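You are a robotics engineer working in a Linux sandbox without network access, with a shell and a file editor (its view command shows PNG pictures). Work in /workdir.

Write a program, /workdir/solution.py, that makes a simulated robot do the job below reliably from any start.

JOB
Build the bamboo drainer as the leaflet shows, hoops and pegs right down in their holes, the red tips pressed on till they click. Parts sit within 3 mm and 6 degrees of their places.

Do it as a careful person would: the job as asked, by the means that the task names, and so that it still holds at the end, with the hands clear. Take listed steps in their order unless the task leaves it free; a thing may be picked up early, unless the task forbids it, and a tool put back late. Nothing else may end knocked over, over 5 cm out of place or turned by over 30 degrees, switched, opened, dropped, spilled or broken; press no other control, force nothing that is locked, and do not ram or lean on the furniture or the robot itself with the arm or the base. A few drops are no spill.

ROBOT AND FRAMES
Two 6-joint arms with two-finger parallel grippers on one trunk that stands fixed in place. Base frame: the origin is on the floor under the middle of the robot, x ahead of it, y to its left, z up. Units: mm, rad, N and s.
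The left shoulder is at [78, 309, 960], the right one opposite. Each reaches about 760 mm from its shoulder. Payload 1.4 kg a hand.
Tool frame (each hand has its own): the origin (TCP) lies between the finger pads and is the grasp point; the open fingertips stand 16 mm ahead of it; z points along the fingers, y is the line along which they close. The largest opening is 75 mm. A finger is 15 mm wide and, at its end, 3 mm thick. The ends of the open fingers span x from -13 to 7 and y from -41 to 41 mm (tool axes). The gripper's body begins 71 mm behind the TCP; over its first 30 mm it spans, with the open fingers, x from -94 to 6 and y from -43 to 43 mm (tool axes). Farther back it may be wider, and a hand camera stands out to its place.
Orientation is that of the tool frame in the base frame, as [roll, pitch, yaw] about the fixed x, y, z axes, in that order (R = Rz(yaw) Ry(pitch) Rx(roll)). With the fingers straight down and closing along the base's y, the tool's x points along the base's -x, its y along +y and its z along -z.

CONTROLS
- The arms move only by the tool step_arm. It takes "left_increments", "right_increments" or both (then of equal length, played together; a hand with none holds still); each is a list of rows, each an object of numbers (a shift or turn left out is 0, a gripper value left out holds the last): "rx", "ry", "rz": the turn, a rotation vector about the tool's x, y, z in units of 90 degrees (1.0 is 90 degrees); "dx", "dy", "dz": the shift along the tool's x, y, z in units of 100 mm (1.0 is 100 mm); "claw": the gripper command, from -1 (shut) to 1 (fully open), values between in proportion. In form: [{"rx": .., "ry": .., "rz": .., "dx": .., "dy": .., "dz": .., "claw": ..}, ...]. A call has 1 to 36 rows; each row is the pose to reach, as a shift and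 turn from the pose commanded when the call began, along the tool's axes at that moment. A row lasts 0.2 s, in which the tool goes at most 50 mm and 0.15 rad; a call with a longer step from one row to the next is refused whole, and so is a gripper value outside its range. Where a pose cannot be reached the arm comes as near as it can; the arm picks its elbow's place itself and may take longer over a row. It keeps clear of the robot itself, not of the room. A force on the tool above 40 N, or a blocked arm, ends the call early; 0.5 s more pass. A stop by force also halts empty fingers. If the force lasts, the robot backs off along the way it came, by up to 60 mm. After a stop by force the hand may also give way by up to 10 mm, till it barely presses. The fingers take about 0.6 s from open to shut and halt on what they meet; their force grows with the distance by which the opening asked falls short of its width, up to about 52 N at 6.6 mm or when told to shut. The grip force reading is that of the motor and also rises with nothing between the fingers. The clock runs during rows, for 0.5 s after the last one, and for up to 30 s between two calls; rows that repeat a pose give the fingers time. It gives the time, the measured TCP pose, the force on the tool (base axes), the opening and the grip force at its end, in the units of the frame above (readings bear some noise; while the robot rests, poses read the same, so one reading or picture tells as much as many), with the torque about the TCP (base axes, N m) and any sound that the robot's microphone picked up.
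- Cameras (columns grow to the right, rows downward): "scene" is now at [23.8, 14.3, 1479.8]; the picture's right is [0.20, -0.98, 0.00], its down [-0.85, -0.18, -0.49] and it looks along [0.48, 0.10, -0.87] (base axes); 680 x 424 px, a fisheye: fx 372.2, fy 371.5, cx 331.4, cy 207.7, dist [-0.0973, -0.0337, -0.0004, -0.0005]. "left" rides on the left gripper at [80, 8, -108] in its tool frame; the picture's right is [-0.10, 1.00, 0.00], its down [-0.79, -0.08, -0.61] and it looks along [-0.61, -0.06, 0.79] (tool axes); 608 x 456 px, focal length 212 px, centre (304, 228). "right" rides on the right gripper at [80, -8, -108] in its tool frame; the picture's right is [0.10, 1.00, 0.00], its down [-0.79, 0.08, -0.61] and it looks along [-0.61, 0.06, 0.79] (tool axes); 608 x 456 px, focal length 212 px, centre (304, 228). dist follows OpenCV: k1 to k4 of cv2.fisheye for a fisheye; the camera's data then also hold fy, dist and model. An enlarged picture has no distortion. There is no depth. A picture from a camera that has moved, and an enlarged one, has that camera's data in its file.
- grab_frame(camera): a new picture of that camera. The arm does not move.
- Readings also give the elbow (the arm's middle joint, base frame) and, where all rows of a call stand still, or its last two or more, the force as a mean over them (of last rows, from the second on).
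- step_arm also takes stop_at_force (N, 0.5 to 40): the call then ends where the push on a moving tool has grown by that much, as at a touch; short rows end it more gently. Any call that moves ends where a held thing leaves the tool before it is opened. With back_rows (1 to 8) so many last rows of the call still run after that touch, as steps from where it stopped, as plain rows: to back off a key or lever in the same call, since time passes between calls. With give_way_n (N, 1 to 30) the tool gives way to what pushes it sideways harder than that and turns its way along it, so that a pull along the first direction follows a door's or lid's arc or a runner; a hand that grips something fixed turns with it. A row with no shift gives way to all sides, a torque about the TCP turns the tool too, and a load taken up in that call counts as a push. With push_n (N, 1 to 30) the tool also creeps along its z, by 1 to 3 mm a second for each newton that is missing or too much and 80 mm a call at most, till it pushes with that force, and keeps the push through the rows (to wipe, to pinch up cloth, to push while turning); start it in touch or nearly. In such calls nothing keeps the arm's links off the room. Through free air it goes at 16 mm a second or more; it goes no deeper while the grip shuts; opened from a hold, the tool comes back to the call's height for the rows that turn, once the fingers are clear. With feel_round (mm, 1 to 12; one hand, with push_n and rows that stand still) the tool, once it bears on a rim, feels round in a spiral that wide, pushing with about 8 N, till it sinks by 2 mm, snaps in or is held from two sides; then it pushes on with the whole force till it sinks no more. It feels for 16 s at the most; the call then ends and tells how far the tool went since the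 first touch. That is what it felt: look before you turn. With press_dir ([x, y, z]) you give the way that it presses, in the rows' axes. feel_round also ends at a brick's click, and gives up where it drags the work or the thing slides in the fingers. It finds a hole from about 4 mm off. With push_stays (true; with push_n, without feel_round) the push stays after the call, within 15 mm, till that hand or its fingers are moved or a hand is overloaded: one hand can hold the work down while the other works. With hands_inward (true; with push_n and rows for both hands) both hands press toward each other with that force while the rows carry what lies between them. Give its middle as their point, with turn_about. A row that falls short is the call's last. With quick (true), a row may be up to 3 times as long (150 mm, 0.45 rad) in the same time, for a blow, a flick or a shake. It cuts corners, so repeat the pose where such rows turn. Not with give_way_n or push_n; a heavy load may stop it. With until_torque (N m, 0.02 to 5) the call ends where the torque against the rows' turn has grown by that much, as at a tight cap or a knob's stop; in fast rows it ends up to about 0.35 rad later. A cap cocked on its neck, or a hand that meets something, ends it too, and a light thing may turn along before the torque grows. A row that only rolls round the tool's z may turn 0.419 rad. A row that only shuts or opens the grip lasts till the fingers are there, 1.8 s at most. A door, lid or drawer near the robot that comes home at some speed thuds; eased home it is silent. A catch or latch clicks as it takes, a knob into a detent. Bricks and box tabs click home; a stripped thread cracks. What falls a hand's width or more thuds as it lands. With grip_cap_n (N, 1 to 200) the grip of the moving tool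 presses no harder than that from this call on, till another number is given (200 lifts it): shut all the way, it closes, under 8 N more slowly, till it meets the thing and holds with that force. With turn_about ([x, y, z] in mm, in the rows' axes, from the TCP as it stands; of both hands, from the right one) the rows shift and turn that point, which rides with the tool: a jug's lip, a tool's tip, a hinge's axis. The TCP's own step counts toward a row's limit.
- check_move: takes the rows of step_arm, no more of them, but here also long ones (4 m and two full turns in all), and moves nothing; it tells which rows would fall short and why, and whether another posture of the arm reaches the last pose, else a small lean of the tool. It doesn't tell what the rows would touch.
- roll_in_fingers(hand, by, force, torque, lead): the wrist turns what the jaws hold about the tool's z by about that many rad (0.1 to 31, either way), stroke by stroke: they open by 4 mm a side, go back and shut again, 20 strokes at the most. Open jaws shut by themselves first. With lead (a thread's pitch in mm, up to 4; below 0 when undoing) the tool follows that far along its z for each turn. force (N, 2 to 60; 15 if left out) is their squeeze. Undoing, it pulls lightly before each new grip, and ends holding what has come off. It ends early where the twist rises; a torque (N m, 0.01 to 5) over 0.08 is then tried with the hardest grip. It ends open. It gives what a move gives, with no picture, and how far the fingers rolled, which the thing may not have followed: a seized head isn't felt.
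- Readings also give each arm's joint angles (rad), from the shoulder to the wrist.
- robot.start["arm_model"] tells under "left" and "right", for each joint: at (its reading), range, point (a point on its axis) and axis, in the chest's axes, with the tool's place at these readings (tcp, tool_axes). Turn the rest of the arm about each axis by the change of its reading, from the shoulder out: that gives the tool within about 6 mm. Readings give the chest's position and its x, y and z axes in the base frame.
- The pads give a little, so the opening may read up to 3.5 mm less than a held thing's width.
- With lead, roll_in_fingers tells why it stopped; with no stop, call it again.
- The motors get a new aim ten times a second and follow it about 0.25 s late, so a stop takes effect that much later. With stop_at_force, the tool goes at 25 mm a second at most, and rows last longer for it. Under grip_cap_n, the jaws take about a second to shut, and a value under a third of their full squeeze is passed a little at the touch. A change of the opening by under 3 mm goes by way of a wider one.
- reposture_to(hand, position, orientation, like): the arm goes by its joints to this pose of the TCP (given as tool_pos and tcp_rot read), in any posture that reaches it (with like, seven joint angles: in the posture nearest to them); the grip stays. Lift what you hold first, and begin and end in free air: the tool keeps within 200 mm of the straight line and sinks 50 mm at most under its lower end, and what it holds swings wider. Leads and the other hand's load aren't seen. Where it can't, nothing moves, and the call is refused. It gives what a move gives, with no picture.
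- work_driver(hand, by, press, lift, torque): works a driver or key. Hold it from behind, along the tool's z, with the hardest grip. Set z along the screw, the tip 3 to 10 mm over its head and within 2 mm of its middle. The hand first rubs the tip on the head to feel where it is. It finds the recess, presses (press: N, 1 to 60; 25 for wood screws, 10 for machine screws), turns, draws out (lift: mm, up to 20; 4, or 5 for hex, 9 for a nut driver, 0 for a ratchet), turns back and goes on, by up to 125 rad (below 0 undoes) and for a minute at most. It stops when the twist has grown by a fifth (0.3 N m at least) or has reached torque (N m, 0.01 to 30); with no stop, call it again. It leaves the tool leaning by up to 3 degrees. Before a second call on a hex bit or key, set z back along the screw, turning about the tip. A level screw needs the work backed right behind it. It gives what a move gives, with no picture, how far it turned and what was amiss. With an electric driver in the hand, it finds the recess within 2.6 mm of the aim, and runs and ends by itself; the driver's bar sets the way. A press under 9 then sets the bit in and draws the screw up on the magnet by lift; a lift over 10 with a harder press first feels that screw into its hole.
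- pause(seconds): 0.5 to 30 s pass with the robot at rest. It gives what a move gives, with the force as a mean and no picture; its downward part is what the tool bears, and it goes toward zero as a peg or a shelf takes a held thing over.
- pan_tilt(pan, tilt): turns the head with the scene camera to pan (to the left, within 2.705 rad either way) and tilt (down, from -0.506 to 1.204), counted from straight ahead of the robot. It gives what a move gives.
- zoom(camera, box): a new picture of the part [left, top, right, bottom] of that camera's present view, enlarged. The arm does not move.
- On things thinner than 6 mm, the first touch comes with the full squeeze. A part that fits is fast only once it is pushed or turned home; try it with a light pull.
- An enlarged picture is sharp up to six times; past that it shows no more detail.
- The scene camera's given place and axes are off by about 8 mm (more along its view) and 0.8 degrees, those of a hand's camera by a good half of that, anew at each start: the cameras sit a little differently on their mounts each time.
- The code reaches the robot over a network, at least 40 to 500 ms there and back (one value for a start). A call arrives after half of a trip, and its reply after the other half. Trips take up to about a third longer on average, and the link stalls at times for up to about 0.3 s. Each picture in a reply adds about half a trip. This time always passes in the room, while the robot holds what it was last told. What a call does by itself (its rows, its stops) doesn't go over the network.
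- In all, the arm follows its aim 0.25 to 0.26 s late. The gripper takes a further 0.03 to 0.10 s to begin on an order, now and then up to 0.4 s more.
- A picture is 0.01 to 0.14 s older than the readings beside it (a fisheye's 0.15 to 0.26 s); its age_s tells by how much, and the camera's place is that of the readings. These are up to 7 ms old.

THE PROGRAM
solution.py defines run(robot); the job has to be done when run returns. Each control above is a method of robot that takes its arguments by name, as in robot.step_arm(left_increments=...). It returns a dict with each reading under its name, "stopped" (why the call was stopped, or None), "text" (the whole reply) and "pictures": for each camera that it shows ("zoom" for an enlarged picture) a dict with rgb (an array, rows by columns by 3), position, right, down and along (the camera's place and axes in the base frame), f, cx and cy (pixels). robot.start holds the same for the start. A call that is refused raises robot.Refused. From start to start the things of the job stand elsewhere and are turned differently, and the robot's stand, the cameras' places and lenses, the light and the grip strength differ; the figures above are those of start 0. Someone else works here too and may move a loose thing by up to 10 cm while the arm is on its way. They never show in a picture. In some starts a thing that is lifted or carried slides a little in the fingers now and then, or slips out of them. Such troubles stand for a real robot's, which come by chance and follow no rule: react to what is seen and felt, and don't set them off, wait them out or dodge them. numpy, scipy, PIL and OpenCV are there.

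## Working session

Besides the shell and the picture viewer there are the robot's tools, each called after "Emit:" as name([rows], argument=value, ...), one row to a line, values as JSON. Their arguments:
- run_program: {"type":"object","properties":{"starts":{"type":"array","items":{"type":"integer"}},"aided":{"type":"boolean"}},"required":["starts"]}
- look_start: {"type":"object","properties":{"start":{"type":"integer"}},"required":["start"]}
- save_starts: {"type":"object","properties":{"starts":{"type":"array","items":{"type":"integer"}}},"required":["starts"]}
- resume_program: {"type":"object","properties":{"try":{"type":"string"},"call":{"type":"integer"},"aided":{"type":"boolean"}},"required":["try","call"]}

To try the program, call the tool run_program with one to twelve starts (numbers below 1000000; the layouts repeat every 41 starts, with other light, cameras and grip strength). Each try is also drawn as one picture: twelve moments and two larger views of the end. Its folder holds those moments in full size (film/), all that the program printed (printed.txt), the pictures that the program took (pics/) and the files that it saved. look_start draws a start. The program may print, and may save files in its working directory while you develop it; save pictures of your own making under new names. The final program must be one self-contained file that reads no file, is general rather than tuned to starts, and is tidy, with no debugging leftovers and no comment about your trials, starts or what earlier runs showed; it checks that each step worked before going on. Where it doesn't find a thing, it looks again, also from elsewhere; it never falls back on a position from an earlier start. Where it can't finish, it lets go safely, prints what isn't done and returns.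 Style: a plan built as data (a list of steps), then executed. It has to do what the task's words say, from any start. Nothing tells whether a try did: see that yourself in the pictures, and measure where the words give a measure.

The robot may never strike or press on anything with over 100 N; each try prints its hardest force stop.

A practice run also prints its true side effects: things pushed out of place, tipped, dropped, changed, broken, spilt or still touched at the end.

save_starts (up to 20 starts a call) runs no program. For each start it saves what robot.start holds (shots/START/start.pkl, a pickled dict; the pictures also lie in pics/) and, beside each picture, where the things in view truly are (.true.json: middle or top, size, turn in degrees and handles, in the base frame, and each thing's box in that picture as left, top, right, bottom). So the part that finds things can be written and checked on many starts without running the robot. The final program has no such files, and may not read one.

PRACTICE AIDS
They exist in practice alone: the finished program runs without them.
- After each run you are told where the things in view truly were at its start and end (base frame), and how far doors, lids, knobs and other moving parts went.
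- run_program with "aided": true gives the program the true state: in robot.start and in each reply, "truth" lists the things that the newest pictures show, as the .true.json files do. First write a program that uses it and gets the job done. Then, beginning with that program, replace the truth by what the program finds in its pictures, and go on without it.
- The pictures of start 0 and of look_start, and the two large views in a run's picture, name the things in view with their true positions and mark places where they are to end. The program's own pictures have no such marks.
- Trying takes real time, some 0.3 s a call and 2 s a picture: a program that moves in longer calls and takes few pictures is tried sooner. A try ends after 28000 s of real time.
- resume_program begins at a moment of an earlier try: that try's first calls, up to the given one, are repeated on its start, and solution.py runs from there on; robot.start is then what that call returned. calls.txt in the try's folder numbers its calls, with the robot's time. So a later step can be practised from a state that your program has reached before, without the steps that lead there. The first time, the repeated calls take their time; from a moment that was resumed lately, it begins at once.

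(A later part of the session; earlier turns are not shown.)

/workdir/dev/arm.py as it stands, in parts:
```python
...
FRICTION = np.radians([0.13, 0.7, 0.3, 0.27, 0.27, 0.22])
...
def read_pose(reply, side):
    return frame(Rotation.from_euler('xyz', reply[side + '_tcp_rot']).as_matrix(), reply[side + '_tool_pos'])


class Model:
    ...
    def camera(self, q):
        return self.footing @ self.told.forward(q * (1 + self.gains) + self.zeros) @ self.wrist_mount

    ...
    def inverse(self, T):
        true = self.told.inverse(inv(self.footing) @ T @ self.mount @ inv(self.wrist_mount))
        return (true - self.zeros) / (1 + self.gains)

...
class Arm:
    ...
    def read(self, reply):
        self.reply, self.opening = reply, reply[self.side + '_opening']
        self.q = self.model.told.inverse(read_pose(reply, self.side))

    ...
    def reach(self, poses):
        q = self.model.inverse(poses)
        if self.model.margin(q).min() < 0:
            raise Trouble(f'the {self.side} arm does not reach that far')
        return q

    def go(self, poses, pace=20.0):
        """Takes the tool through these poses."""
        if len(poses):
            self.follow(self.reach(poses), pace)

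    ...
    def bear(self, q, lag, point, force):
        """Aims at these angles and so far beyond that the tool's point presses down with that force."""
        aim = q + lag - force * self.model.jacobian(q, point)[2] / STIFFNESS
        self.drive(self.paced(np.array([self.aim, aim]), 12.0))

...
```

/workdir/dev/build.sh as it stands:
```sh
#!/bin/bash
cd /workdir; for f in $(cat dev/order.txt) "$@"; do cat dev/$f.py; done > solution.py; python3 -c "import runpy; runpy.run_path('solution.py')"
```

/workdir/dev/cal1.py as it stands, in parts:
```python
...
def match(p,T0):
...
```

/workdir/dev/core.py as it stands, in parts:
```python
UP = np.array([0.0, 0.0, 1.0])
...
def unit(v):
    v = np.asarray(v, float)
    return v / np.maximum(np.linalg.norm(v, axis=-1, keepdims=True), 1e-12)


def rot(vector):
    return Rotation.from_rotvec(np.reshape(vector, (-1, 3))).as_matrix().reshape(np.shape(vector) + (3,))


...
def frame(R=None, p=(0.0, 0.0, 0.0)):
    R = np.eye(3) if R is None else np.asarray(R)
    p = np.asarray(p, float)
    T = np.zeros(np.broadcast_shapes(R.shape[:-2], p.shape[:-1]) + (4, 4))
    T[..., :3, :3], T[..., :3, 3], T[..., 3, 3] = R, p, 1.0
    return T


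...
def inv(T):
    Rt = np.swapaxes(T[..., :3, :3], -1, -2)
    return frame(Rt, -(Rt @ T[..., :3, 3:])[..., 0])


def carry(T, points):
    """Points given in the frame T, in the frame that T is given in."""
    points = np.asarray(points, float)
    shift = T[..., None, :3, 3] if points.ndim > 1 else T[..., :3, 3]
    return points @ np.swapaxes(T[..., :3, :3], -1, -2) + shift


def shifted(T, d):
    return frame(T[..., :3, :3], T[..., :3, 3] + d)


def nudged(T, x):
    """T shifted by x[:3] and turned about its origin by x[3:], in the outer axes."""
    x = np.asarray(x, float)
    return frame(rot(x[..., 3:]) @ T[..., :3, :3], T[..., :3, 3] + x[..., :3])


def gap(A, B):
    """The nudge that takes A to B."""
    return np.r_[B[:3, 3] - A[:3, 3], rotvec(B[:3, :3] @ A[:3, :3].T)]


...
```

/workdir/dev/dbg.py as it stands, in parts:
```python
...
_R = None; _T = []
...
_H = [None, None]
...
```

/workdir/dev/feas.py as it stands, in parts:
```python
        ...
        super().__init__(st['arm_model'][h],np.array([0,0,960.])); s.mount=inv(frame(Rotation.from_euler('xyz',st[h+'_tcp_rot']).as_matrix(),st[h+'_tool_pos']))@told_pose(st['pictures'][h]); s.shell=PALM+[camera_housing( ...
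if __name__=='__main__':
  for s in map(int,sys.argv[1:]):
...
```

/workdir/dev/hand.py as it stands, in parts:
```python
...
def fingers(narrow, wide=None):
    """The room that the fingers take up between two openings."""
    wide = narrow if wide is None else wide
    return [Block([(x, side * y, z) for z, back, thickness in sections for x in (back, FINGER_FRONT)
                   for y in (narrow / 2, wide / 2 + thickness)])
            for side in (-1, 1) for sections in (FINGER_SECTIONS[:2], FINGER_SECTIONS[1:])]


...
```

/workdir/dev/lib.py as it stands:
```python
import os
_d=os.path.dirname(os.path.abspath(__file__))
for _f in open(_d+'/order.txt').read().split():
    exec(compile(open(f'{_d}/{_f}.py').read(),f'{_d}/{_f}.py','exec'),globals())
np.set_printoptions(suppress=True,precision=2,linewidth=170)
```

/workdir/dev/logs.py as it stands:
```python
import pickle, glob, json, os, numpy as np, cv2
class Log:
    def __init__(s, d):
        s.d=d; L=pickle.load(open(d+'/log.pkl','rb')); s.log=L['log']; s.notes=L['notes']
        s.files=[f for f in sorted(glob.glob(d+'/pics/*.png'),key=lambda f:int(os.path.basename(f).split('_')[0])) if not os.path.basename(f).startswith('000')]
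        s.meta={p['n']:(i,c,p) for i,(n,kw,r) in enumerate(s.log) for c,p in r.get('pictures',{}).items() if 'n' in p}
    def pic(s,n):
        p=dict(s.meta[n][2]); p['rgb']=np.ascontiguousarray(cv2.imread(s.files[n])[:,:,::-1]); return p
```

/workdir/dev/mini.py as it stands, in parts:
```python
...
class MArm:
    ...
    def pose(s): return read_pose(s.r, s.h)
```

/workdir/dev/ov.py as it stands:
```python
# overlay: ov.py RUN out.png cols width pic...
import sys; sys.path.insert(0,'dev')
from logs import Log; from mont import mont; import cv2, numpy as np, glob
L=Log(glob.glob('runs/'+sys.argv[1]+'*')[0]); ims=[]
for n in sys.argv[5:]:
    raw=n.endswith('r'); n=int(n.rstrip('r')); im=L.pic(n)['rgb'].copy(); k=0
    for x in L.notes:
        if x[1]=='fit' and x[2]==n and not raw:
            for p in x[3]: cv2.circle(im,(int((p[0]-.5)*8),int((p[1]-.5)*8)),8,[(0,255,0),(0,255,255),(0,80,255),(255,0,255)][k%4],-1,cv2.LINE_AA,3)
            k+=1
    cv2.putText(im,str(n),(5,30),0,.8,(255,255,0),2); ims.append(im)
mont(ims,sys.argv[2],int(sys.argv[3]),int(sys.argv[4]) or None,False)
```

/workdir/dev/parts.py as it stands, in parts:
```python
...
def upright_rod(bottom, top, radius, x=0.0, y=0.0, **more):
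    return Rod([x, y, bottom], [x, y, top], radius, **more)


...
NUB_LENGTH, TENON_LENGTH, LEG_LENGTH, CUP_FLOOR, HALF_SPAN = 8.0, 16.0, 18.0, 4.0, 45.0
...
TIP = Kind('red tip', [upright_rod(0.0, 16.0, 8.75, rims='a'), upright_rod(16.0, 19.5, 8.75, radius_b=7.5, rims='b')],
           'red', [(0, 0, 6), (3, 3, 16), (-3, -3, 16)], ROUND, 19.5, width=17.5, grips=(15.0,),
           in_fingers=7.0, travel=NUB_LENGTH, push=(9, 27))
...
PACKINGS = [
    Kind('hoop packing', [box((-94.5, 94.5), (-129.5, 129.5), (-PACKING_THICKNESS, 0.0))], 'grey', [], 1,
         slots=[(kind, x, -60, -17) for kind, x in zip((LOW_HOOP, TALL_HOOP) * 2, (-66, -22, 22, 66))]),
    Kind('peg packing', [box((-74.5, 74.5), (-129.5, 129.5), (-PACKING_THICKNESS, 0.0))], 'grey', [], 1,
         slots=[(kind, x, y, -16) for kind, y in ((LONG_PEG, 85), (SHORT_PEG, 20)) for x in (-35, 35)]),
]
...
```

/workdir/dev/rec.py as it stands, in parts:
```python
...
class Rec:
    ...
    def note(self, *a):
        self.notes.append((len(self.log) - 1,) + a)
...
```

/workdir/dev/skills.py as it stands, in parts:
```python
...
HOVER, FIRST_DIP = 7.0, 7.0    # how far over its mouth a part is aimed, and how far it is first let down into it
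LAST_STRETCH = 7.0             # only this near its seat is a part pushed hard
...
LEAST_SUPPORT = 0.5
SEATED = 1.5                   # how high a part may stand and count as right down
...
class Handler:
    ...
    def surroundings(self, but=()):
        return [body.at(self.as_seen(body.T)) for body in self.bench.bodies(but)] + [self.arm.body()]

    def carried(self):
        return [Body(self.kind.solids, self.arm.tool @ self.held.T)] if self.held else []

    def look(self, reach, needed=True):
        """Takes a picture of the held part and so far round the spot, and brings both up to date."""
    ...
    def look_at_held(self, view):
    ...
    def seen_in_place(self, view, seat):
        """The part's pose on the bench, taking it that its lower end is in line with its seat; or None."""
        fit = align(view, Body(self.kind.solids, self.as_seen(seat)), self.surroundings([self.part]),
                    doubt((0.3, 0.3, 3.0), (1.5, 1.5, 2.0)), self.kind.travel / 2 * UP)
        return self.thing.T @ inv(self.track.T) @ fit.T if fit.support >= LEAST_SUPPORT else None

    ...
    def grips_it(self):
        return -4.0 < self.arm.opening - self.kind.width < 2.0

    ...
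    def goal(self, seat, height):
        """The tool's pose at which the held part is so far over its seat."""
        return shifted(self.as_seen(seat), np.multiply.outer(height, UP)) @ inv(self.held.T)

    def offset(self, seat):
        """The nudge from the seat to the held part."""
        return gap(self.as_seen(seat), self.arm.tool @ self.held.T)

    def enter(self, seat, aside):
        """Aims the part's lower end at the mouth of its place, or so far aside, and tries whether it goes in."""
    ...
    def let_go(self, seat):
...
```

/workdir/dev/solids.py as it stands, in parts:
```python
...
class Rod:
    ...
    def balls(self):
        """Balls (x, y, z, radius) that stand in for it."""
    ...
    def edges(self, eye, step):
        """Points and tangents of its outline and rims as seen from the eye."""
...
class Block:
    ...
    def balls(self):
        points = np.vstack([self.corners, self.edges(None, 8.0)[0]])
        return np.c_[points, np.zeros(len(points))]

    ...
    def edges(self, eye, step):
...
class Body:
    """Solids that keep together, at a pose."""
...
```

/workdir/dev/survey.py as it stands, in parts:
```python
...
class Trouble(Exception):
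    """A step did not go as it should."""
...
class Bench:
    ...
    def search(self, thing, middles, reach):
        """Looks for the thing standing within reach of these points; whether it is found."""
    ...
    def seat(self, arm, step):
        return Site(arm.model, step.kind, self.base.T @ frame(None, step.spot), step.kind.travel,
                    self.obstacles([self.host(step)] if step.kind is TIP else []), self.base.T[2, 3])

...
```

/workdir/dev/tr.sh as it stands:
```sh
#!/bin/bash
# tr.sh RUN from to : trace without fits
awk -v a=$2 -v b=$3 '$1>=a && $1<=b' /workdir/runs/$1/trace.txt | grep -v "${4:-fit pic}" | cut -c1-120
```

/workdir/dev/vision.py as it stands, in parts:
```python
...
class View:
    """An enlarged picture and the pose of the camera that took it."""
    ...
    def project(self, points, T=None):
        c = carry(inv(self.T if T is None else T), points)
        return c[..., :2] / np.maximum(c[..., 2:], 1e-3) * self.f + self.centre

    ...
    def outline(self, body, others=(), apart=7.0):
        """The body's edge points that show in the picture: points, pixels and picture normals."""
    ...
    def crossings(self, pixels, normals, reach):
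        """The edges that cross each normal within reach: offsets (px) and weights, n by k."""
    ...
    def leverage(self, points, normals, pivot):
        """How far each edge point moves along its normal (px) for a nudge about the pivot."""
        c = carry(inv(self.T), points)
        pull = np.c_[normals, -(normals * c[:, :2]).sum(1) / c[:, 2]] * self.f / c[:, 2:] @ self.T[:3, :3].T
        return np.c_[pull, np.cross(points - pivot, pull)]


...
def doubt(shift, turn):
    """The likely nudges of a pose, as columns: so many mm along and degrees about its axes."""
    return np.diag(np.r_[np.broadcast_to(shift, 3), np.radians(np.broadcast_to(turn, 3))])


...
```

```bash
cd /workdir; cat > dev/rad.py <<'E'
# radius check: for every fit of a lone peg / tip, refit with a free fatness parameter
import sys; sys.path.insert(0,'dev')
from lib import *; from logs import Log
import re
def refit(view, mk, T, x0, fixed_depth=True, others=()):
    pass
for run in sys.argv[1:]:
    L=Log('runs/'+run); tr=open('runs/'+run+'/trace.txt').read().split('\n')
    first=min(int(l.split()[0]) for l in tr if 'TAKE red' in l)
    ns={}
    for l in tr:
        m=re.match(r'\s*(\d+)\s+fit pic (\d+) solids (\d+)',l)
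        if m and int(m[1])>first: ns.setdefault(int(m[2]),[]).append(int(m[3]))
    for n,ks in ns.items():
        notes=[x for x in L.notes if x[1]=='fit' and x[2]==n]
        for k,x in zip(ks,notes):
            if k==5:
                T,T0,C=x[4+1],x[4+2],x[4+3]
                h=93 if abs(T0[2,3]+85-C[2,3])<abs(T0[2,3]+125-C[2,3]) else 133
                for h in (93,133):
                    a,b=carry(T0,[0,0,h]),carry(T,[0,0,h]); s=a-C[:3,3]
                    if 115<np.linalg.norm(s)<175: print(run,n,h,'dist %.0f'%np.linalg.norm(s),'along sight %.1f'%((b-a)@unit(s)),'elev %.0f'%np.degrees(np.arcsin(-unit(s)[2])),'sup %.2f n %d'%(x[4],len(x[3])))
E
python3 dev/rad.py 019_start8 019_start5
```

```text
019_start8 168 93 dist 163 along sight -1.3 elev 70 sup 0.81 n 87
019_start8 168 133 dist 126 along sight -1.4 elev 63 sup 0.81 n 87
019_start8 169 93 dist 145 along sight -0.5 elev 68 sup 0.80 n 53
019_start8 170 93 dist 172 along sight 0.7 elev 73 sup 0.75 n 35
019_start8 170 133 dist 134 along sight 0.9 elev 68 sup 0.75 n 35
019_start8 180 133 dist 159 along sight -1.5 elev 64 sup 0.92 n 127
019_start8 181 133 dist 144 along sight -1.2 elev 62 sup 0.90 n 101
019_start8 182 133 dist 167 along sight 0.2 elev 67 sup 0.90 n 106
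019_start8 192 93 dist 160 along sight 1.2 elev 66 sup 0.86 n 94
019_start8 192 133 dist 125 along sight 1.1 elev 58 sup 0.86 n 94
019_start8 193 93 dist 144 along sight 1.3 elev 63 sup 0.59 n 71
019_start8 194 93 dist 165 along sight 1.3 elev 68 sup 0.74 n 86
019_start8 194 133 dist 129 along sight 1.4 elev 61 sup 0.74 n 86
019_start8 202 133 dist 161 along sight 0.3 elev 65 sup 0.91 n 134
019_start8 203 133 dist 144 along sight -1.1 elev 62 sup 0.90 n 109
019_start8 204 133 dist 168 along sight -0.4 elev 67 sup 0.89 n 116
019_start5 157 133 dist 161 along sight -3.2 elev 28 sup 0.85 n 75
019_start5 158 93 dist 144 along sight 0.0 elev -4 sup 0.62 n 50
019_start5 158 133 dist 153 along sight 0.1 elev -19 sup 0.62 n 50
019_start5 162 133 dist 160 along sight -2.6 elev 29 sup 0.86 n 76
019_start5 163 133 dist 161 along sight -0.6 elev 29 sup 0.87 n 74
019_start5 164 93 dist 174 along sight -0.7 elev 35 sup 0.80 n 48
019_start5 164 133 dist 154 along sight -0.9 elev 23 sup 0.80 n 48
019_start5 168 133 dist 160 along sight -2.7 elev 28 sup 0.83 n 73
019_start5 169 133 dist 155 along sight -0.7 elev 24 sup 0.80 n 55
```

```bash
cd /workdir; cat > dev/bundle.py <<'E'
# shape bundle: bundle(mk, x0, groups); group = list of (view, T, others); one pose per group + small per-view camera nudges
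import sys; sys.path.insert(0,'dev')
from lib import *; from logs import Log
from scipy.spatial import cKDTree
def bundle(mk,x0,groups,cam=(0.7,0.1),pose=(3,3,3,1,1,.01),iters=5):
    x=np.array(x0,float); k=len(x); nv=sum(len(g) for g in groups)
    P=np.zeros((len(groups),6)); C=np.zeros((nv,6)); n=k+6*len(groups)+6*nv
    sp=np.r_[pose[:3],np.radians(pose[3:])]; sc=np.r_[[cam[0]]*3,[np.radians(cam[1])]*3]
    for it in range(iters):
        A=[];b=[];v=0; st=[]
        for gi,g in enumerate(groups):
            for view,T,others in g:
                Tn=nudged(nudged(T,P[gi]),C[v]); body=Body(mk(x),Tn)
                pts,pix,nor=view.outline(body,others,apart=4.0)
                off,w=view.crossings(pix,nor,6 if it<2 else 4); width=(3,2,1.5,1.2,1.2)[min(it,4)]
                m=w*np.exp(-.5*(off/width)**2); j=m.argmax(1); t=off[np.arange(len(j)),j]; m=m.max(1)
                J=np.zeros((len(pts),n)); lv=view.leverage(pts,nor,Tn[:3,3])
                J[:,k+6*gi:k+6*gi+6]=lv; J[:,k+6*len(groups)+6*v:][:,:6]=lv
                for i in range(k):
                    d=x.copy(); d[i]+=.05; q=view.project(Body(mk(d),Tn).edges(view.T[:3,3],.05)[0])
                    J[:,i]=((q[cKDTree(q).query(pix)[1]]-pix)*nor).sum(1)/.05
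                s=np.sqrt(m*min(1,60/len(m)))/.6; A.append(J*s[:,None]); b.append(t*s); v+=1; st.append(m.mean())
        pr=np.r_[np.full(k,2.),np.tile(sp,len(groups)),np.tile(sc,nv)]; cur=np.r_[x-x0,P.ravel(),C.ravel()]
        A=np.vstack(A+[np.diag(1/pr)]); b=np.r_[np.concatenate(b),-cur/pr]
        d=np.linalg.lstsq(A,b,rcond=None)[0]; x+=d[:k]; P+=d[k:k+P.size].reshape(P.shape); C+=d[k+P.size:].reshape(C.shape)
    print(x.round(2),'+-',np.sqrt(np.diag(np.linalg.inv(A.T@A)))[:k].round(2),'sup',np.round(st,2)); print(P[:,:3].round(1).tolist())
    return x
def fits(L,n): return [x for x in L.notes if x[1]=='fit' and x[2]==n]
if __name__=='__main__':
    import re
    G=[]
    for run in ('019_start8','019_start5'):
        L=Log('runs/'+run); tr=open('runs/'+run+'/trace.txt').read().split('\n')
        for i,l in enumerate(tr):
            if 'TAKE red' in l:
                ns=[int(re.search(r'pic (\d+)',m)[1]) for m in tr[i+1:i+4] if 'fit pic' in m]; T=fits(L,ns[-1])[0][5]
                G.append([(View(L.pic(n),fits(L,n)[0][7]),T,[]) for n in ns])
    mk=lambda x:[upright_rod(0,x[2],x[0],rims='a'),upright_rod(x[2],x[3],x[0],radius_b=x[1],rims='b')]
    bundle(mk,[8.75,7.5,16,19.5],G)
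    bundle(mk,[8.75,7.5,16,19.5],G,pose=(3,3,1,.1,.1,.01))
E
OMP_NUM_THREADS=1 python3 dev/bundle.py
```

```text
[ 8.84  7.42 16.32 19.39] +- [0.01 0.01 0.14 0.06] sup [0.95 0.94 0.93 0.5  0.91 0.88 0.32 0.94 0.91 0.9  0.92 0.92 0.39 0.78 0.72]
[[0.6, -0.3, 0.7], [0.8, 0.4, -0.3], [0.6, -0.2, 0.7], [0.8, 0.1, 1.0], [0.5, -0.3, 0.2]]
[ 8.86  7.49 15.95 18.81] +- [0.01 0.01 0.14 0.05] sup [0.94 0.92 0.9  0.5  0.91 0.85 0.33 0.92 0.88 0.9  0.92 0.9  0.4  0.78 0.74]
[[0.7, -0.4, -0.2], [0.8, 0.4, -0.8], [0.7, -0.3, -0.2], [1.0, 0.1, 0.1], [0.5, -0.4, 0.4]]
```

```bash
cd /workdir; cat > dev/bundle2.py <<'E'
import sys; sys.path.insert(0,'dev')
from bundle import *
import re
# pegs as the tips' hosts, seen from several heights, base-relative pose from the wide fit
def pegmk(h): return lambda x:[upright_rod(16,h-x[2],x[0],rims='ab'),upright_rod(h-x[2],h-x[4],x[1]),upright_rod(h-x[4],h,x[1],radius_b=x[3],rims='b')]
for name,h in (('long',133),('short',93)):
    G=[]
    for run in ('019_start8','019_start5','018_start8'):
        L=Log('runs/'+run); tr=open('runs/'+run+'/trace.txt').read().split('\n')
        takes=[i for i,l in enumerate(tr) if 'TAKE' in l and 'peg' in l]
        for i in takes:
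            if name in tr[i]:
                ns=[int(re.search(r'pic (\d+)',m)[1]) for m in tr[i+1:i+4] if 'fit pic' in m]
                T=fits(L,ns[-1])[0][5]; p=np.array(re.findall(r'-?\d+',tr[i].split('[')[1])[:3],float)
                slot=min([carry(T,s[1:]) for s in PACKINGS[1].slots],key=lambda s:np.linalg.norm(s-p))
                G.append([(View(L.pic(n),fits(L,n)[0][7]),frame(T[:3,:3],slot),[]) for n in ns[1:]])
    bundle(pegmk(h),[6.85,3.9,8,3.05,2],G,pose=(2,2,1,1,1,.01))
E
OMP_NUM_THREADS=1 python3 dev/bundle2.py
```

```text
[6.77 3.89 8.09 2.92 2.2 ] +- [0.03 0.08 0.14 0.06 0.54] sup [0.89 0.95 0.9  0.91 0.87 0.94]
[[-0.6, 0.1, 0.4], [-0.2, 0.2, 0.4], [0.8, -0.1, -0.2], [1.0, 0.0, 0.0], [-0.6, 0.1, 0.3], [-0.2, 0.3, 0.4]]
[6.84 3.81 7.35 3.29 1.23] +- [0.02 0.05 0.1  0.03 0.38] sup [0.87 0.94 0.92 0.95 0.83 0.88 0.7  0.87 0.91 0.92 0.94 0.94]
[[-0.1, 1.0, 0.0], [0.1, 0.1, 0.7], [-0.4, 1.4, -0.6], [-0.2, 1.1, -0.6], [-0.0, 0.9, 0.0], [-0.0, 0.2, 0.8]]
```

```bash
cd /workdir; dev/tr.sh 019_start5 626 664 'stops so' | cut -c1-100; python3 dev/ov.py 019_start5 /tmp/a.png 2 600 162 162r 164 164r
```

```text
628 FIT (71.65, 52.15, 109.0)
630    fit pic 161 solids 2 sup 0.92 n 32 moved [0.1 0.1 0.0][-0.0 -0.0 0.0]
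630    fit pic 161 solids 2 sup 0.92 n 32 moved [0.5 0.5 -0.2][-0.1 -0.1 0.0]
630    fit pic 161 solids 91 sup 0.86 n 387 moved [-1.3 1.7 -0.9][0.3 -0.1 0.5]
630   look [9.6 -14.1 31.1][-0.6 1.9 -1.5]
630  enter lean 31 [9.5 -14.2 31.1][-0.6 1.9 -1.5]
634   settle True [-0.1 0.3 -0.0][-0.8 0.6 0.1]
635    fit pic 162 solids 2 sup 0.66 n 92 moved [-0.0 -0.0 0.0][-0.0 0.1 -0.0]
635    fit pic 162 solids 2 sup 0.66 n 93 moved [-0.3 -0.3 0.2][0.5 0.9 -0.3]
635    fit pic 162 solids 5 sup 0.86 n 76 moved [-0.3 -1.9 2.6][0.2 -0.1 -0.0]
635   look [0.3 2.4 12.3][-1.2 0.6 0.1]
637   settle True [0.5 0.0 1.0][-0.6 0.4 -0.1]
638    fit pic 163 solids 2 sup 0.63 n 92 moved [-0.0 -0.0 0.0][-0.0 -0.0 0.0]
638    fit pic 163 solids 2 sup 0.66 n 93 moved [-0.3 -0.3 0.3][0.9 1.0 -0.4]
638    fit pic 163 solids 5 sup 0.87 n 74 moved [0.7 -1.7 0.2][0.1 -0.0 -0.0]
638   look [-0.5 1.7 16.1][-0.8 0.3 -0.1]
642   settle False [-0.1 0.0 -0.2][-0.4 -0.0 -0.3]
643   wriggle [1.7 0.8 2.1][0.4 -0.2 -0.3] F [3 3 0]
644   bear 0.0 [1.9 1.3 2.0][0.5 -0.4 -0.1] F [4 4 2]
645   bear 3.0 [-0.0 1.3 0.8][0.3 -0.3 -0.0] F [-1 -1 4]
646   bear 3.0 [0.9 0.9 0.7][0.4 -0.4 -0.1] F [2 1 4]
647   bear 6.0 [-1.2 -0.3 -0.6][0.0 0.2 0.0] F [-2 -2 4]
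648   bear 6.0 [-0.8 -0.6 -0.6][-0.0 0.2 -0.0] F [-0 -1 5]
649   bear 9.0 [-1.1 -0.5 -1.3][0.0 0.2 0.0] F [-0 0 9]
650   bear 0.0 [-0.6 1.9 1.6][0.4 -0.2 0.0] F [-3 -2 -1]
651   settle True [0.8 0.1 0.3][0.3 -0.3 -0.2]
652    fit pic 164 solids 2 sup 0.69 n 88 moved [-0.1 -0.0 0.0][0.1 0.0 -0.0]
652    fit pic 164 solids 2 sup 0.70 n 88 moved [-0.3 -0.2 0.2][0.8 0.6 -0.3]
652    fit pic 164 solids 5 sup 0.80 n 48 moved [-0.1 -1.5 -0.3][0.0 -0.1 -0.0]
652   look [0.5 1.7 2.2][0.3 -0.2 -0.2]
652    fit pic 164 solids 2 sup 0.62 n 82 moved [0.2 0.5 2.6][-1.3 -2.0 -0.0]
652  SEEN red tip [0.3 0.4 2.6][-1.3 -2.0 -0.0]
653   bear 0.0 [2.3 1.6 2.1][0.3 -0.5 -0.2] F [5 3 3]
654   bear 3.0 [0.8 -0.1 0.7][-0.0 -0.2 -0.2] F [-2 -2 2]
655   bear 3.0 [0.7 0.2 0.7][0.1 -0.2 -0.2] F [1 -0 3]
656   bear 6.0 [-0.4 -0.3 0.0][-0.1 -0.0 -0.2] F [0 1 5]
657   bear 9.0 [-0.2 -0.7 -1.3][-0.1 0.0 -0.2] F [0 1 9]
658   bear 9.0 [0.2 -0.4 -1.4][-0.1 -0.1 -0.2] F [1 2 10]
659   bear 12.0 [-1.0 -1.7 -3.3][-0.2 0.2 -0.2] F [-3 -2 11]
660   bear 12.0 [-0.5 -1.3 -3.2][-0.2 0.1 -0.2] F [-2 -2 12]
661   bear 15.0 [-0.2 -1.0 -4.3][-0.4 0.2 -0.1] F [-4 -2 13]
662   bear 15.0 [1.8 1.2 -3.8][0.2 -0.3 -0.0] F [1 1 15]
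663  retreat ed in row 3 (right hand): the arm was blocked; the commanded pose is now the measured o
664   go [2.6 1.1 28.2][0.3 -0.4 -0.1] F [-4 -4 -1]
```

View /tmp/a.png

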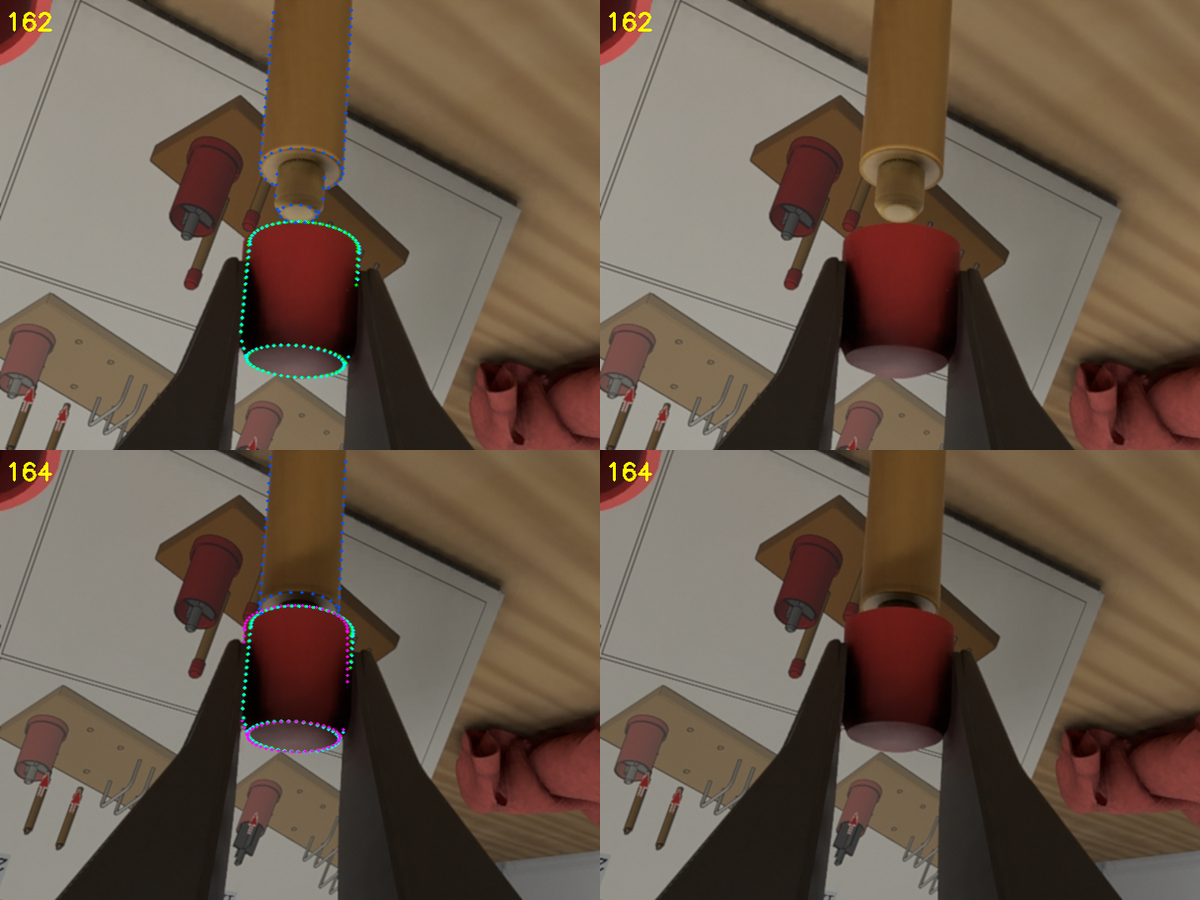

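```bash
cd /workdir; grep -n "TAKE" runs/016_start5/trace.txt; awk '/TAKE low/{c++} c>=1' runs/016_start5/trace.txt | grep -E "fit pic|TAKE|FIT" | grep -E "TAKE|FIT|solids 13 " | awk '{s=$0; gsub(/[\[\]]/," ",s); n=split(s,a," "); m=0; for(i=n-5;i<=n;i++){v=a[i]<0?-a[i]:a[i]; if(v>m)m=v}; if(m>1.5||/TAKE|FIT/)print}' | cut -c1-110 | head -30
```

```text
1: 69 TAKE tall hoop [357 356 751] lean 7
38:116 TAKE tall hoop [380 271 751] lean 7
74:161 TAKE low hoop [345 398 751] lean 11
126:232 TAKE low hoop [368 313 751] lean 11
169:289 TAKE cup [437 421 767] lean 30
161 TAKE low hoop [345 398 751] lean 11
174 FIT (-42.15, 0.0, -17.0)
176    fit pic 53 solids 13 sup 0.92 n 58 moved [-0.1 -0.5 -0.2][-1.3 3.6 -1.0]
176    fit pic 53 solids 13 sup 0.94 n 59 moved [0.1 -0.2 -1.7][-2.1 4.0 -0.9]
178    fit pic 54 solids 13 sup 0.90 n 77 moved [0.3 0.5 -1.7][-0.8 0.4 0.0]
187    fit pic 56 solids 13 sup 0.82 n 103 moved [1.0 -0.0 -5.2][-0.2 4.4 0.7]
187    fit pic 56 solids 13 sup 0.72 n 107 moved [-2.9 -0.1 0.1][-0.0 0.0 -0.2]
194    fit pic 57 solids 13 sup 0.87 n 109 moved [0.3 -0.6 -3.8][1.5 -1.8 0.2]
201    fit pic 58 solids 13 sup 0.72 n 100 moved [1.8 1.1 0.6][-0.1 -0.1 0.2]
232 TAKE low hoop [368 313 751] lean 11
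247 FIT (-74.15, 0.0, -17.0)
289 TAKE cup [437 421 767] lean 30
300 FIT (123.5, 2.2, 0.0)
```

```bash
cd /workdir; cat dev/sv.py; python3 - <<'E'
import sys; sys.path.insert(0,'dev')
from lib import *; from logs import Log
L=Log('runs/019_start5'); side='right'; cmd=read_pose(L.log[0][2],side)
for i,(n,kw,r) in enumerate(L.log):
    if n=='step_arm' and side+'_increments' in kw:
        w=kw[side+'_increments'][-1]; cmd=cmd@frame(rot(np.array([w['rx'],w['ry'],w['rz']])*np.pi/2),np.array([w['dx'],w['dy'],w['dz']])*100)
        g=gap(read_pose(r,side),cmd)
        if i in list(range(618,625))+list(range(658,664))+list(range(696,700)): print(i,len(kw[side+'_increments']),g[:3].round(0),'%.0f mm %.1f deg'%(np.linalg.norm(g[:3]),np.degrees(np.linalg.norm(g[3:]))),r[side+'_force'],bool(r['stopped']))
        if r['stopped']: cmd=read_pose(r,side)
E
```

```text
import sys; sys.path.insert(0,'dev')
from lib import *; from logs import Log; import glob
def calls(d,side):
    L=Log(glob.glob('runs/'+d+'*')[0]); st=L.log[0][2]; ch=Chain(st['arm_model'][side],np.array(st['chest position'])); cmd=read_pose(st,side); q=ch.inverse(cmd); out=[]
    for i,(n,kw,r) in enumerate(L.log):
        rows=kw.get(side+'_increments')
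        if rows and 'refused' not in r:
            w=rows[-1]; a0=ch.inverse(cmd); cmd=cmd@frame(rot(np.array([w['rx'],w['ry'],w['rz']])*np.pi/2),np.array([w['dx'],w['dy'],w['dz']])*100)
            q1=ch.inverse(read_pose(r,side)); out.append((i,len(rows),a0,ch.inverse(cmd),q,q1)); q=q1
            if r['stopped']: cmd=read_pose(r,side)
    return out
if __name__=='__main__':
  for i,n,a0,a1,q0,q1 in calls(sys.argv[1],sys.argv[2]):
    if int(sys.argv[3])<=i<=int(sys.argv[4]): print(i,n,'da',np.degrees(a1-a0),'dq',np.degrees(q1-q0),'lag',np.degrees(a1-q1))
618 1 [-35. -33. -79.] 92 mm 11.3 deg [-7.7, -4.0, 20.7] False
619 3 [-47. -42. -92.] 111 mm 14.3 deg [-9.6, -5.5, 24.7] False
620 1 [-46. -41. -93.] 111 mm 14.0 deg [-8.0, -3.3, 25.3] False
621 3 [ -57.  -49. -102.] 127 mm 16.5 deg [-8.9, -5.2, 27.8] False
622 1 [ -56.  -48. -105.] 128 mm 15.5 deg [-11.1, -6.7, 28.8] False
623 1 [ -56.  -50. -120.] 141 mm 15.8 deg [-2.8, -1.5, 3.2] True
624 20 [ 1.  1. 12.] 13 mm 0.9 deg [-3.3, -1.5, -1.7] False
658 3 [-41. -29. -55.] 75 mm 14.2 deg [-3.2, -1.8, 11.1] False
659 1 [-41. -29. -57.] 76 mm 14.2 deg [-2.4, -1.5, 11.7] False
660 3 [-53. -37. -70.] 95 mm 17.6 deg [-4.3, -1.5, 13.2] False
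661 1 [-55. -39. -71.] 98 mm 18.2 deg [1.4, 1.4, 15.2] False
662 3 [-75. -54. -91.] 130 mm 25.0 deg [-0.4, -0.1, 0.6] True
663 6 [7. 6. 2.] 10 mm 2.1 deg [-4.0, -3.7, -1.3] False
696 1 [-43. -28. -74.] 90 mm 15.4 deg [-3.6, -2.5, 13.8] False
697 3 [-53. -37. -87.] 109 mm 18.9 deg [-0.8, -0.9, 18.5] False
698 3 [ -73.  -51. -109.] 141 mm 25.5 deg [2.3, 1.5, 0.8] True
699 6 [8. 6. 6.] 12 mm 2.7 deg [-4.4, -3.1, -0.5] False
```

```bash
cd /workdir/dev; grep -A1 snap ../runs/019_start8/trace.txt | grep bear; cat > ed.py <<'E'
def sub(f,a,b):
    f='/workdir/dev/'+f+'.py'; s=open(f).read(); assert s.count(a)==1,(f,a,s.count(a)); open(f,'w').write(s.replace(a,b))
E
python3 - <<'E'
from ed import sub
sub('parts',"""[upright_rod(0.0, 16.0, 8.75, rims='a'), upright_rod(16.0, 19.5, 8.75, radius_b=7.5, rims='b')]""",
 """[upright_rod(0.0, 16.1, 8.85, rims='a'), upright_rod(16.1, 19.2, 8.85, radius_b=7.45, rims='b')]""")
sub('parts',"ROUND, 19.5, width=17.5,","ROUND, 19.2, width=17.7,")
sub('parts',"push=(9, 27))","push=(15, 15))")
sub('parts',"travel=LEG_LENGTH, push=(6, 18)","travel=LEG_LENGTH, push=(6, 15)")
sub('parts',"travel=TENON_LENGTH, push=(6, 18)","travel=TENON_LENGTH, push=(6, 15)")
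sub('vision',"""    for scale, count in ((1.0, tries), (0.25, tries // 5), (0.0, 0), (0.0, 0)):
""","""    for play, count in ((1e3, tries), (3.0, tries // 2), (1e-3, 0), (1e-3, 0)):
""")
sub('vision',"""        typical = np.percentile(np.linalg.norm(J, axis=1), 80) * scale
""","""        scatter = np.linalg.cholesky(np.linalg.inv(J.T @ J / (len(J) * play ** 2) + np.eye(6)))
        typical = np.percentile(np.linalg.norm(J @ scatter, axis=1), 80)
""")
sub('vision',"chance.normal(size=(count, 6)) * scale * 1.2])","1.2 * chance.normal(size=(count, 6)) @ scatter.T])")
sub('arm',"""        return Body(fingers(self.opening), self.tool)""","""        return Body(fingers(max(self.opening - 4.0, 1.0), self.opening + 1.0), self.tool)""")
sub('arm',"""they hide things from the hand's camera.""","""they hide or shade things before the hand's camera.""")
sub('arm',"""        self.read(robot.start)
""","""        self.sounds = []
        self.read(robot.start)
""")
sub('arm',"""        self.q = self.model.told.inverse(read_pose(reply, self.side))
""","""        self.q = self.model.told.inverse(read_pose(reply, self.side))
        self.sounds += [str(reply['heard'])] if reply.get('heard') else []
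""")
sub('skills',"""    def look_at_held(self, view):
        tool, axes = self.arm.tool, np.kron(np.eye(2), self.held.T[:3, :3].T)
        fits = [self.held.fit(view, self.surroundings(), axes @ drift, tool)
                for drift in (doubt((0.2, 0.1, 0.2), (0.1, 0.2, 0.1)), doubt((4, 0.5, 4), (1.5, 6, 2)))]
        fit = fits[int(fits[1].support > fits[0].support + 0.04)]
        if fit.support < LEAST_SUPPORT:
""","""    def look_at_held(self, view=None):
        \"\"\"Brings the held part's pose up to date.  That it has slid is believed of a close picture only.\"\"\"
        close = view or self.arm.view(self.carried()[0].balls()[:, :3], 14.0)
        tool, axes = self.arm.tool, np.kron(np.eye(2), self.held.T[:3, :3].T)
        fit, slid = (self.held.fit(close, self.surroundings(), axes @ drift, tool)
                     for drift in (doubt((0.2, 0.1, 0.2), (0.1, 0.2, 0.1)), doubt((4, 0.5, 4), (1.5, 6, 2))))
        if slid.support > fit.support + 0.06 or fit.support < LEAST_SUPPORT:
            if view:
                return self.look_at_held()
            fit = slid
        if fit.support < LEAST_SUPPORT:
""")
sub('skills',"""        arm.go(way[1:4], 6.0)
        arm.go(way[3:])
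""","""        arm.go(way[1:4], 6.0)
        arm.go(way[3:])
        self.look_at_held()
""")
sub('skills',"""        for aside in ASIDES:
            if self.enter(seat, aside) and self.press(seat, *kind.push):
                if self.is_home(seat) or self.press(seat, kind.push[1], kind.push[1]) and self.is_home(seat):
                    return self.let_go(seat)
            arm.go(self.goal(seat, np.linspace(self.offset(seat)[2], kind.travel + HOVER + 3, 6)[1:]), 6.0)
        raise Trouble(f'the {kind.name} does not go into its place')
""","""        arm.sounds = []
        for aside in ASIDES:
            if self.enter(seat, aside) and any(self.press(seat, least) and self.is_home(seat)
                                               for least in sorted(set(kind.push))):
                return self.let_go(seat)
            rise = np.linspace(0, kind.travel + HOVER + 3 - self.offset(seat)[2], 6)[1:]
            arm.go(shifted(arm.tool, np.outer(rise, UP)), 6.0)
        raise Trouble(f'the {kind.name} does not go into its place')
""")
sub('skills',"""    def press(self, seat, least, most):
        \"\"\"Lets the part down, pushing harder where it sticks, and eases off again; whether it got down.\"\"\"
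        arm, point = self.arm, self.held.T[:3, 3]
        lag, force, left = arm.aim - arm.q, 0.0, self.offset(seat)[2]
        for _ in range(40):
            arm.bear(arm.reach(self.goal(seat, left - max(3.0, left / 3))), lag, point, force)
            before, left = left, self.offset(seat)[2]
""","""    def clicked(self):
        return self.kind is TIP and any('snap' in sound or 'click' in sound for sound in self.arm.sounds)

    def press(self, seat, least):
        \"\"\"Lets the part down, pushing harder where it sticks, and eases off again; whether it got down.\"\"\"
        arm, point, most = self.arm, self.held.T[:3, 3], self.kind.push[1]
        lag, force, left = arm.aim - arm.q, 0.0, self.offset(seat)[2]
        for _ in range(40):
            try:
                arm.bear(arm.reach(self.goal(seat, left - max(3.0, left / 3))), lag, point, force)
            except Trouble:
                if not self.grips_it():
                    raise
                break
            before, left = left, self.offset(seat)[2]
            astray = left < -ASTRAY or np.linalg.norm(self.offset(seat)[:2]) > ASTRAY
            if astray or self.clicked():
                break
""")
sub('skills',"""        return left < LAST_STRETCH

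    def is_home(self, seat):
""","""        return self.clicked() or -ASTRAY < left < LAST_STRETCH

    def is_home(self, seat):
""")
sub('skills',"""            astray = left < -ASTRAY or np.linalg.norm(self.offset(seat)[:2]) > ASTRAY
            if astray or self.clicked():
""","""            if self.clicked() or left < -ASTRAY or np.linalg.norm(self.offset(seat)[:2]) > ASTRAY:
""")
sub('skills',"""        found = self.seen_in_place(self.look(30.0, needed=False), seat)
        return found is not None and found[2, 3] < seat[2, 3] + SEATED
""","""        if self.kind is TIP:
            return self.clicked()
        found = self.seen_in_place(self.look(30.0, needed=False), seat)
        return found is not None and found[2, 3] < seat[2, 3] + SEATED
""")
sub('skills',"""ASIDES = (0, 0, 1.2, -1.2, 1.2j, -1.2j, 2.2, -2.2) ""","""ASTRAY = 9.0                   # so far beside or under its seat a part has missed it
ASIDES = (0, 0, 1.5, -1.5, 1.2j, -1.2j, 3.0, -3.0) """)
sub('skills',"""        return self.offset(seat)[2] < kind.travel - 2.0
""","""        return self.clicked() or self.offset(seat)[2] < kind.travel - 2.0
""")
sub('dbg',"""'chest', 'head'))]""","""'chest', 'head', 'stops so far'))]""")
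sub('dbg',"""    if tries > 100:""","""    if tries > 100 and _H[0] is not None: _R.note('ctx', view.n, _H[0].kind.name, _H[0].arm.tool, _H[0].arm.opening, likely, pivot)
    if tries > 100:""")
sub('sum',"""x.replace("['sound: a click'] None","")""","""x.replace("['heard: snap'] None","")""")
E
grep -n "enter lean\|wriggle" ../runs/019_start5/trace.txt | sed -n 1,40p | cut -c1-90
```

```text
611   bear 9.0 [-1.7 -1.4 -5.7][-0.4 0.2 0.1] F [-4 -4 7]
652   bear 9.0 [-1.2 -1.9 -5.3][-0.5 0.3 -0.1] F [-2 -4 9]
695   bear 9.0 [-0.0 -1.0 -6.2][-0.1 0.3 -0.2] F [0 -0 12]
734   bear 9.0 [0.3 -0.9 -5.3][-0.2 0.1 0.1] F [-0 1 12]
17: 85  enter lean 6 [0.3 -0.7 33.3][0.0 -0.1 -0.4]
24: 90   wriggle [0.7 0.2 13.4][0.0 -0.3 0.0] F [-0 -0 -0]
61:124  enter lean 7 [-0.5 -2.2 34.5][-0.1 -0.1 -0.4]
68:133   wriggle [1.9 0.5 18.3][0.3 -0.4 0.1] F [-1 0 6]
70:134  enter lean 7 [2.6 0.0 20.5][-0.1 -0.5 -0.1]
77:142   wriggle [6.0 -5.6 17.5][-0.7 -0.7 0.3] F [2 -1 7]
79:143  enter lean 7 [-3.3 4.9 20.7][0.6 0.5 0.0]
91:153   wriggle [-0.9 0.2 11.3][0.2 0.1 0.0] F [-0 -0 0]
129:188  enter lean 11 [-0.6 -2.5 34.5][-0.1 -0.4 -0.4]
136:193   wriggle [-0.4 -0.6 11.7][-0.1 -0.1 -0.0] F [1 -2 0]
177:233  enter lean 11 [-0.9 -1.4 33.6][0.2 -0.1 -0.5]
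184:239   wriggle [0.3 -0.2 12.3][-0.2 0.2 0.1] F [-0 -1 2]
221:274  enter lean 34 [0.9 -1.4 33.7][-0.2 -0.2 0.2]
228:279   wriggle [2.2 2.3 2.2][0.1 -0.2 0.4] F [1 -2 0]
261:310  enter lean 40 [-1.7 0.1 98.4][0.4 0.5 -0.2]
268:320   wriggle [-0.5 -1.6 79.7][0.1 -0.0 -0.3] F [5 -3 1]
326:366  enter lean 32 [2.7 1.9 36.4][0.1 -0.4 -0.1]
333:371   wriggle [0.8 -0.9 10.3][0.1 -0.2 0.1] F [-4 -4 -1]
371:404  enter lean 26 [-1.5 3.4 33.6][0.1 -0.0 0.3]
378:413   wriggle [0.8 0.7 11.4][0.3 -0.3 -0.2] F [1 1 0]
415:449  enter lean 6 [0.2 2.4 37.7][0.3 0.0 -0.0]
422:456   wriggle [1.9 -0.4 16.0][0.0 -0.6 -0.1] F [0 0 4]
424:457  enter lean 6 [-0.8 -0.6 20.6][-0.2 0.0 0.0]
431:463   wriggle [-1.6 0.3 6.0][-0.1 0.6 -0.2] F [-2 -1 1]
468:496  enter lean 1 [-0.6 0.8 34.2][-0.1 -0.1 0.4]
475:503   wriggle [-0.2 -0.3 15.2][-0.4 -0.1 0.1] F [2 2 5]
477:504  enter lean 1 [-0.5 -2.0 16.5][-0.3 0.0 0.0]
489:515   wriggle [-2.0 0.5 14.4][0.2 0.4 0.2] F [-0 -1 3]
491:516  enter lean 1 [0.9 -0.3 21.4][0.0 0.2 -0.2]
498:523   wriggle [-2.2 2.1 14.3][0.2 0.2 0.1] F [2 2 6]
500:524  enter lean 1 [-2.0 -1.4 16.2][-0.2 0.4 -0.2]
507:530   wriggle [1.2 -1.5 13.8][-0.2 -0.3 0.0] F [-1 1 5]
512:534  enter lean 1 [-0.6 0.1 27.2][-0.3 0.0 0.0]
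524:542   wriggle [-0.0 2.6 11.5][0.5 -0.2 0.2] F [-2 -1 2]
561:578  enter lean 32 [-2.5 0.9 22.7][-0.0 0.7 -0.0]
568:584   wriggle [0.3 1.1 5.5][0.1 -0.4 0.1] F [3 2 -0]
622:630  enter lean 31 [9.5 -14.2 31.1][-0.6 1.9 -1.5]
645:643   wriggle [1.7 0.8 2.1][0.4 -0.2 -0.3] F [3 3 0]
699:669  enter lean 30 [-3.2 -30.6 28.6][0.4 4.0 -1.4]
713:677   wriggle [-0.6 0.5 4.2][0.2 -0.0 0.2] F [4 3 1]
```

```bash
cd /workdir/dev; python3 - <<'E'
from ed import sub
sub('skills',"""        arm.bear(arm.reach(self.goal(seat, left)), self.free_lag + arm.heading * FRICTION / 2, point, 0.0)
        return self.clicked() or -ASTRAY < left < LAST_STRETCH
""","""        self.ease_off(seat)
        return self.clicked() or -ASTRAY < left < LAST_STRETCH

    def ease_off(self, seat):
        arm = self.arm
        lag = self.free_lag + arm.heading * FRICTION / 2
        arm.bear(arm.reach(self.goal(seat, self.offset(seat)[2])), lag, self.held.T[:3, 3], 0.0)
""")
sub('skills',"""        return self.clicked() or self.offset(seat)[2] < kind.travel - 2.0
""","""        if self.clicked() or self.offset(seat)[2] < kind.travel - 2.5:
            return True
        self.ease_off(seat)
        return False
""")
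E
cd ..; dev/build.sh rec dbg
```

```text
(no output)
```

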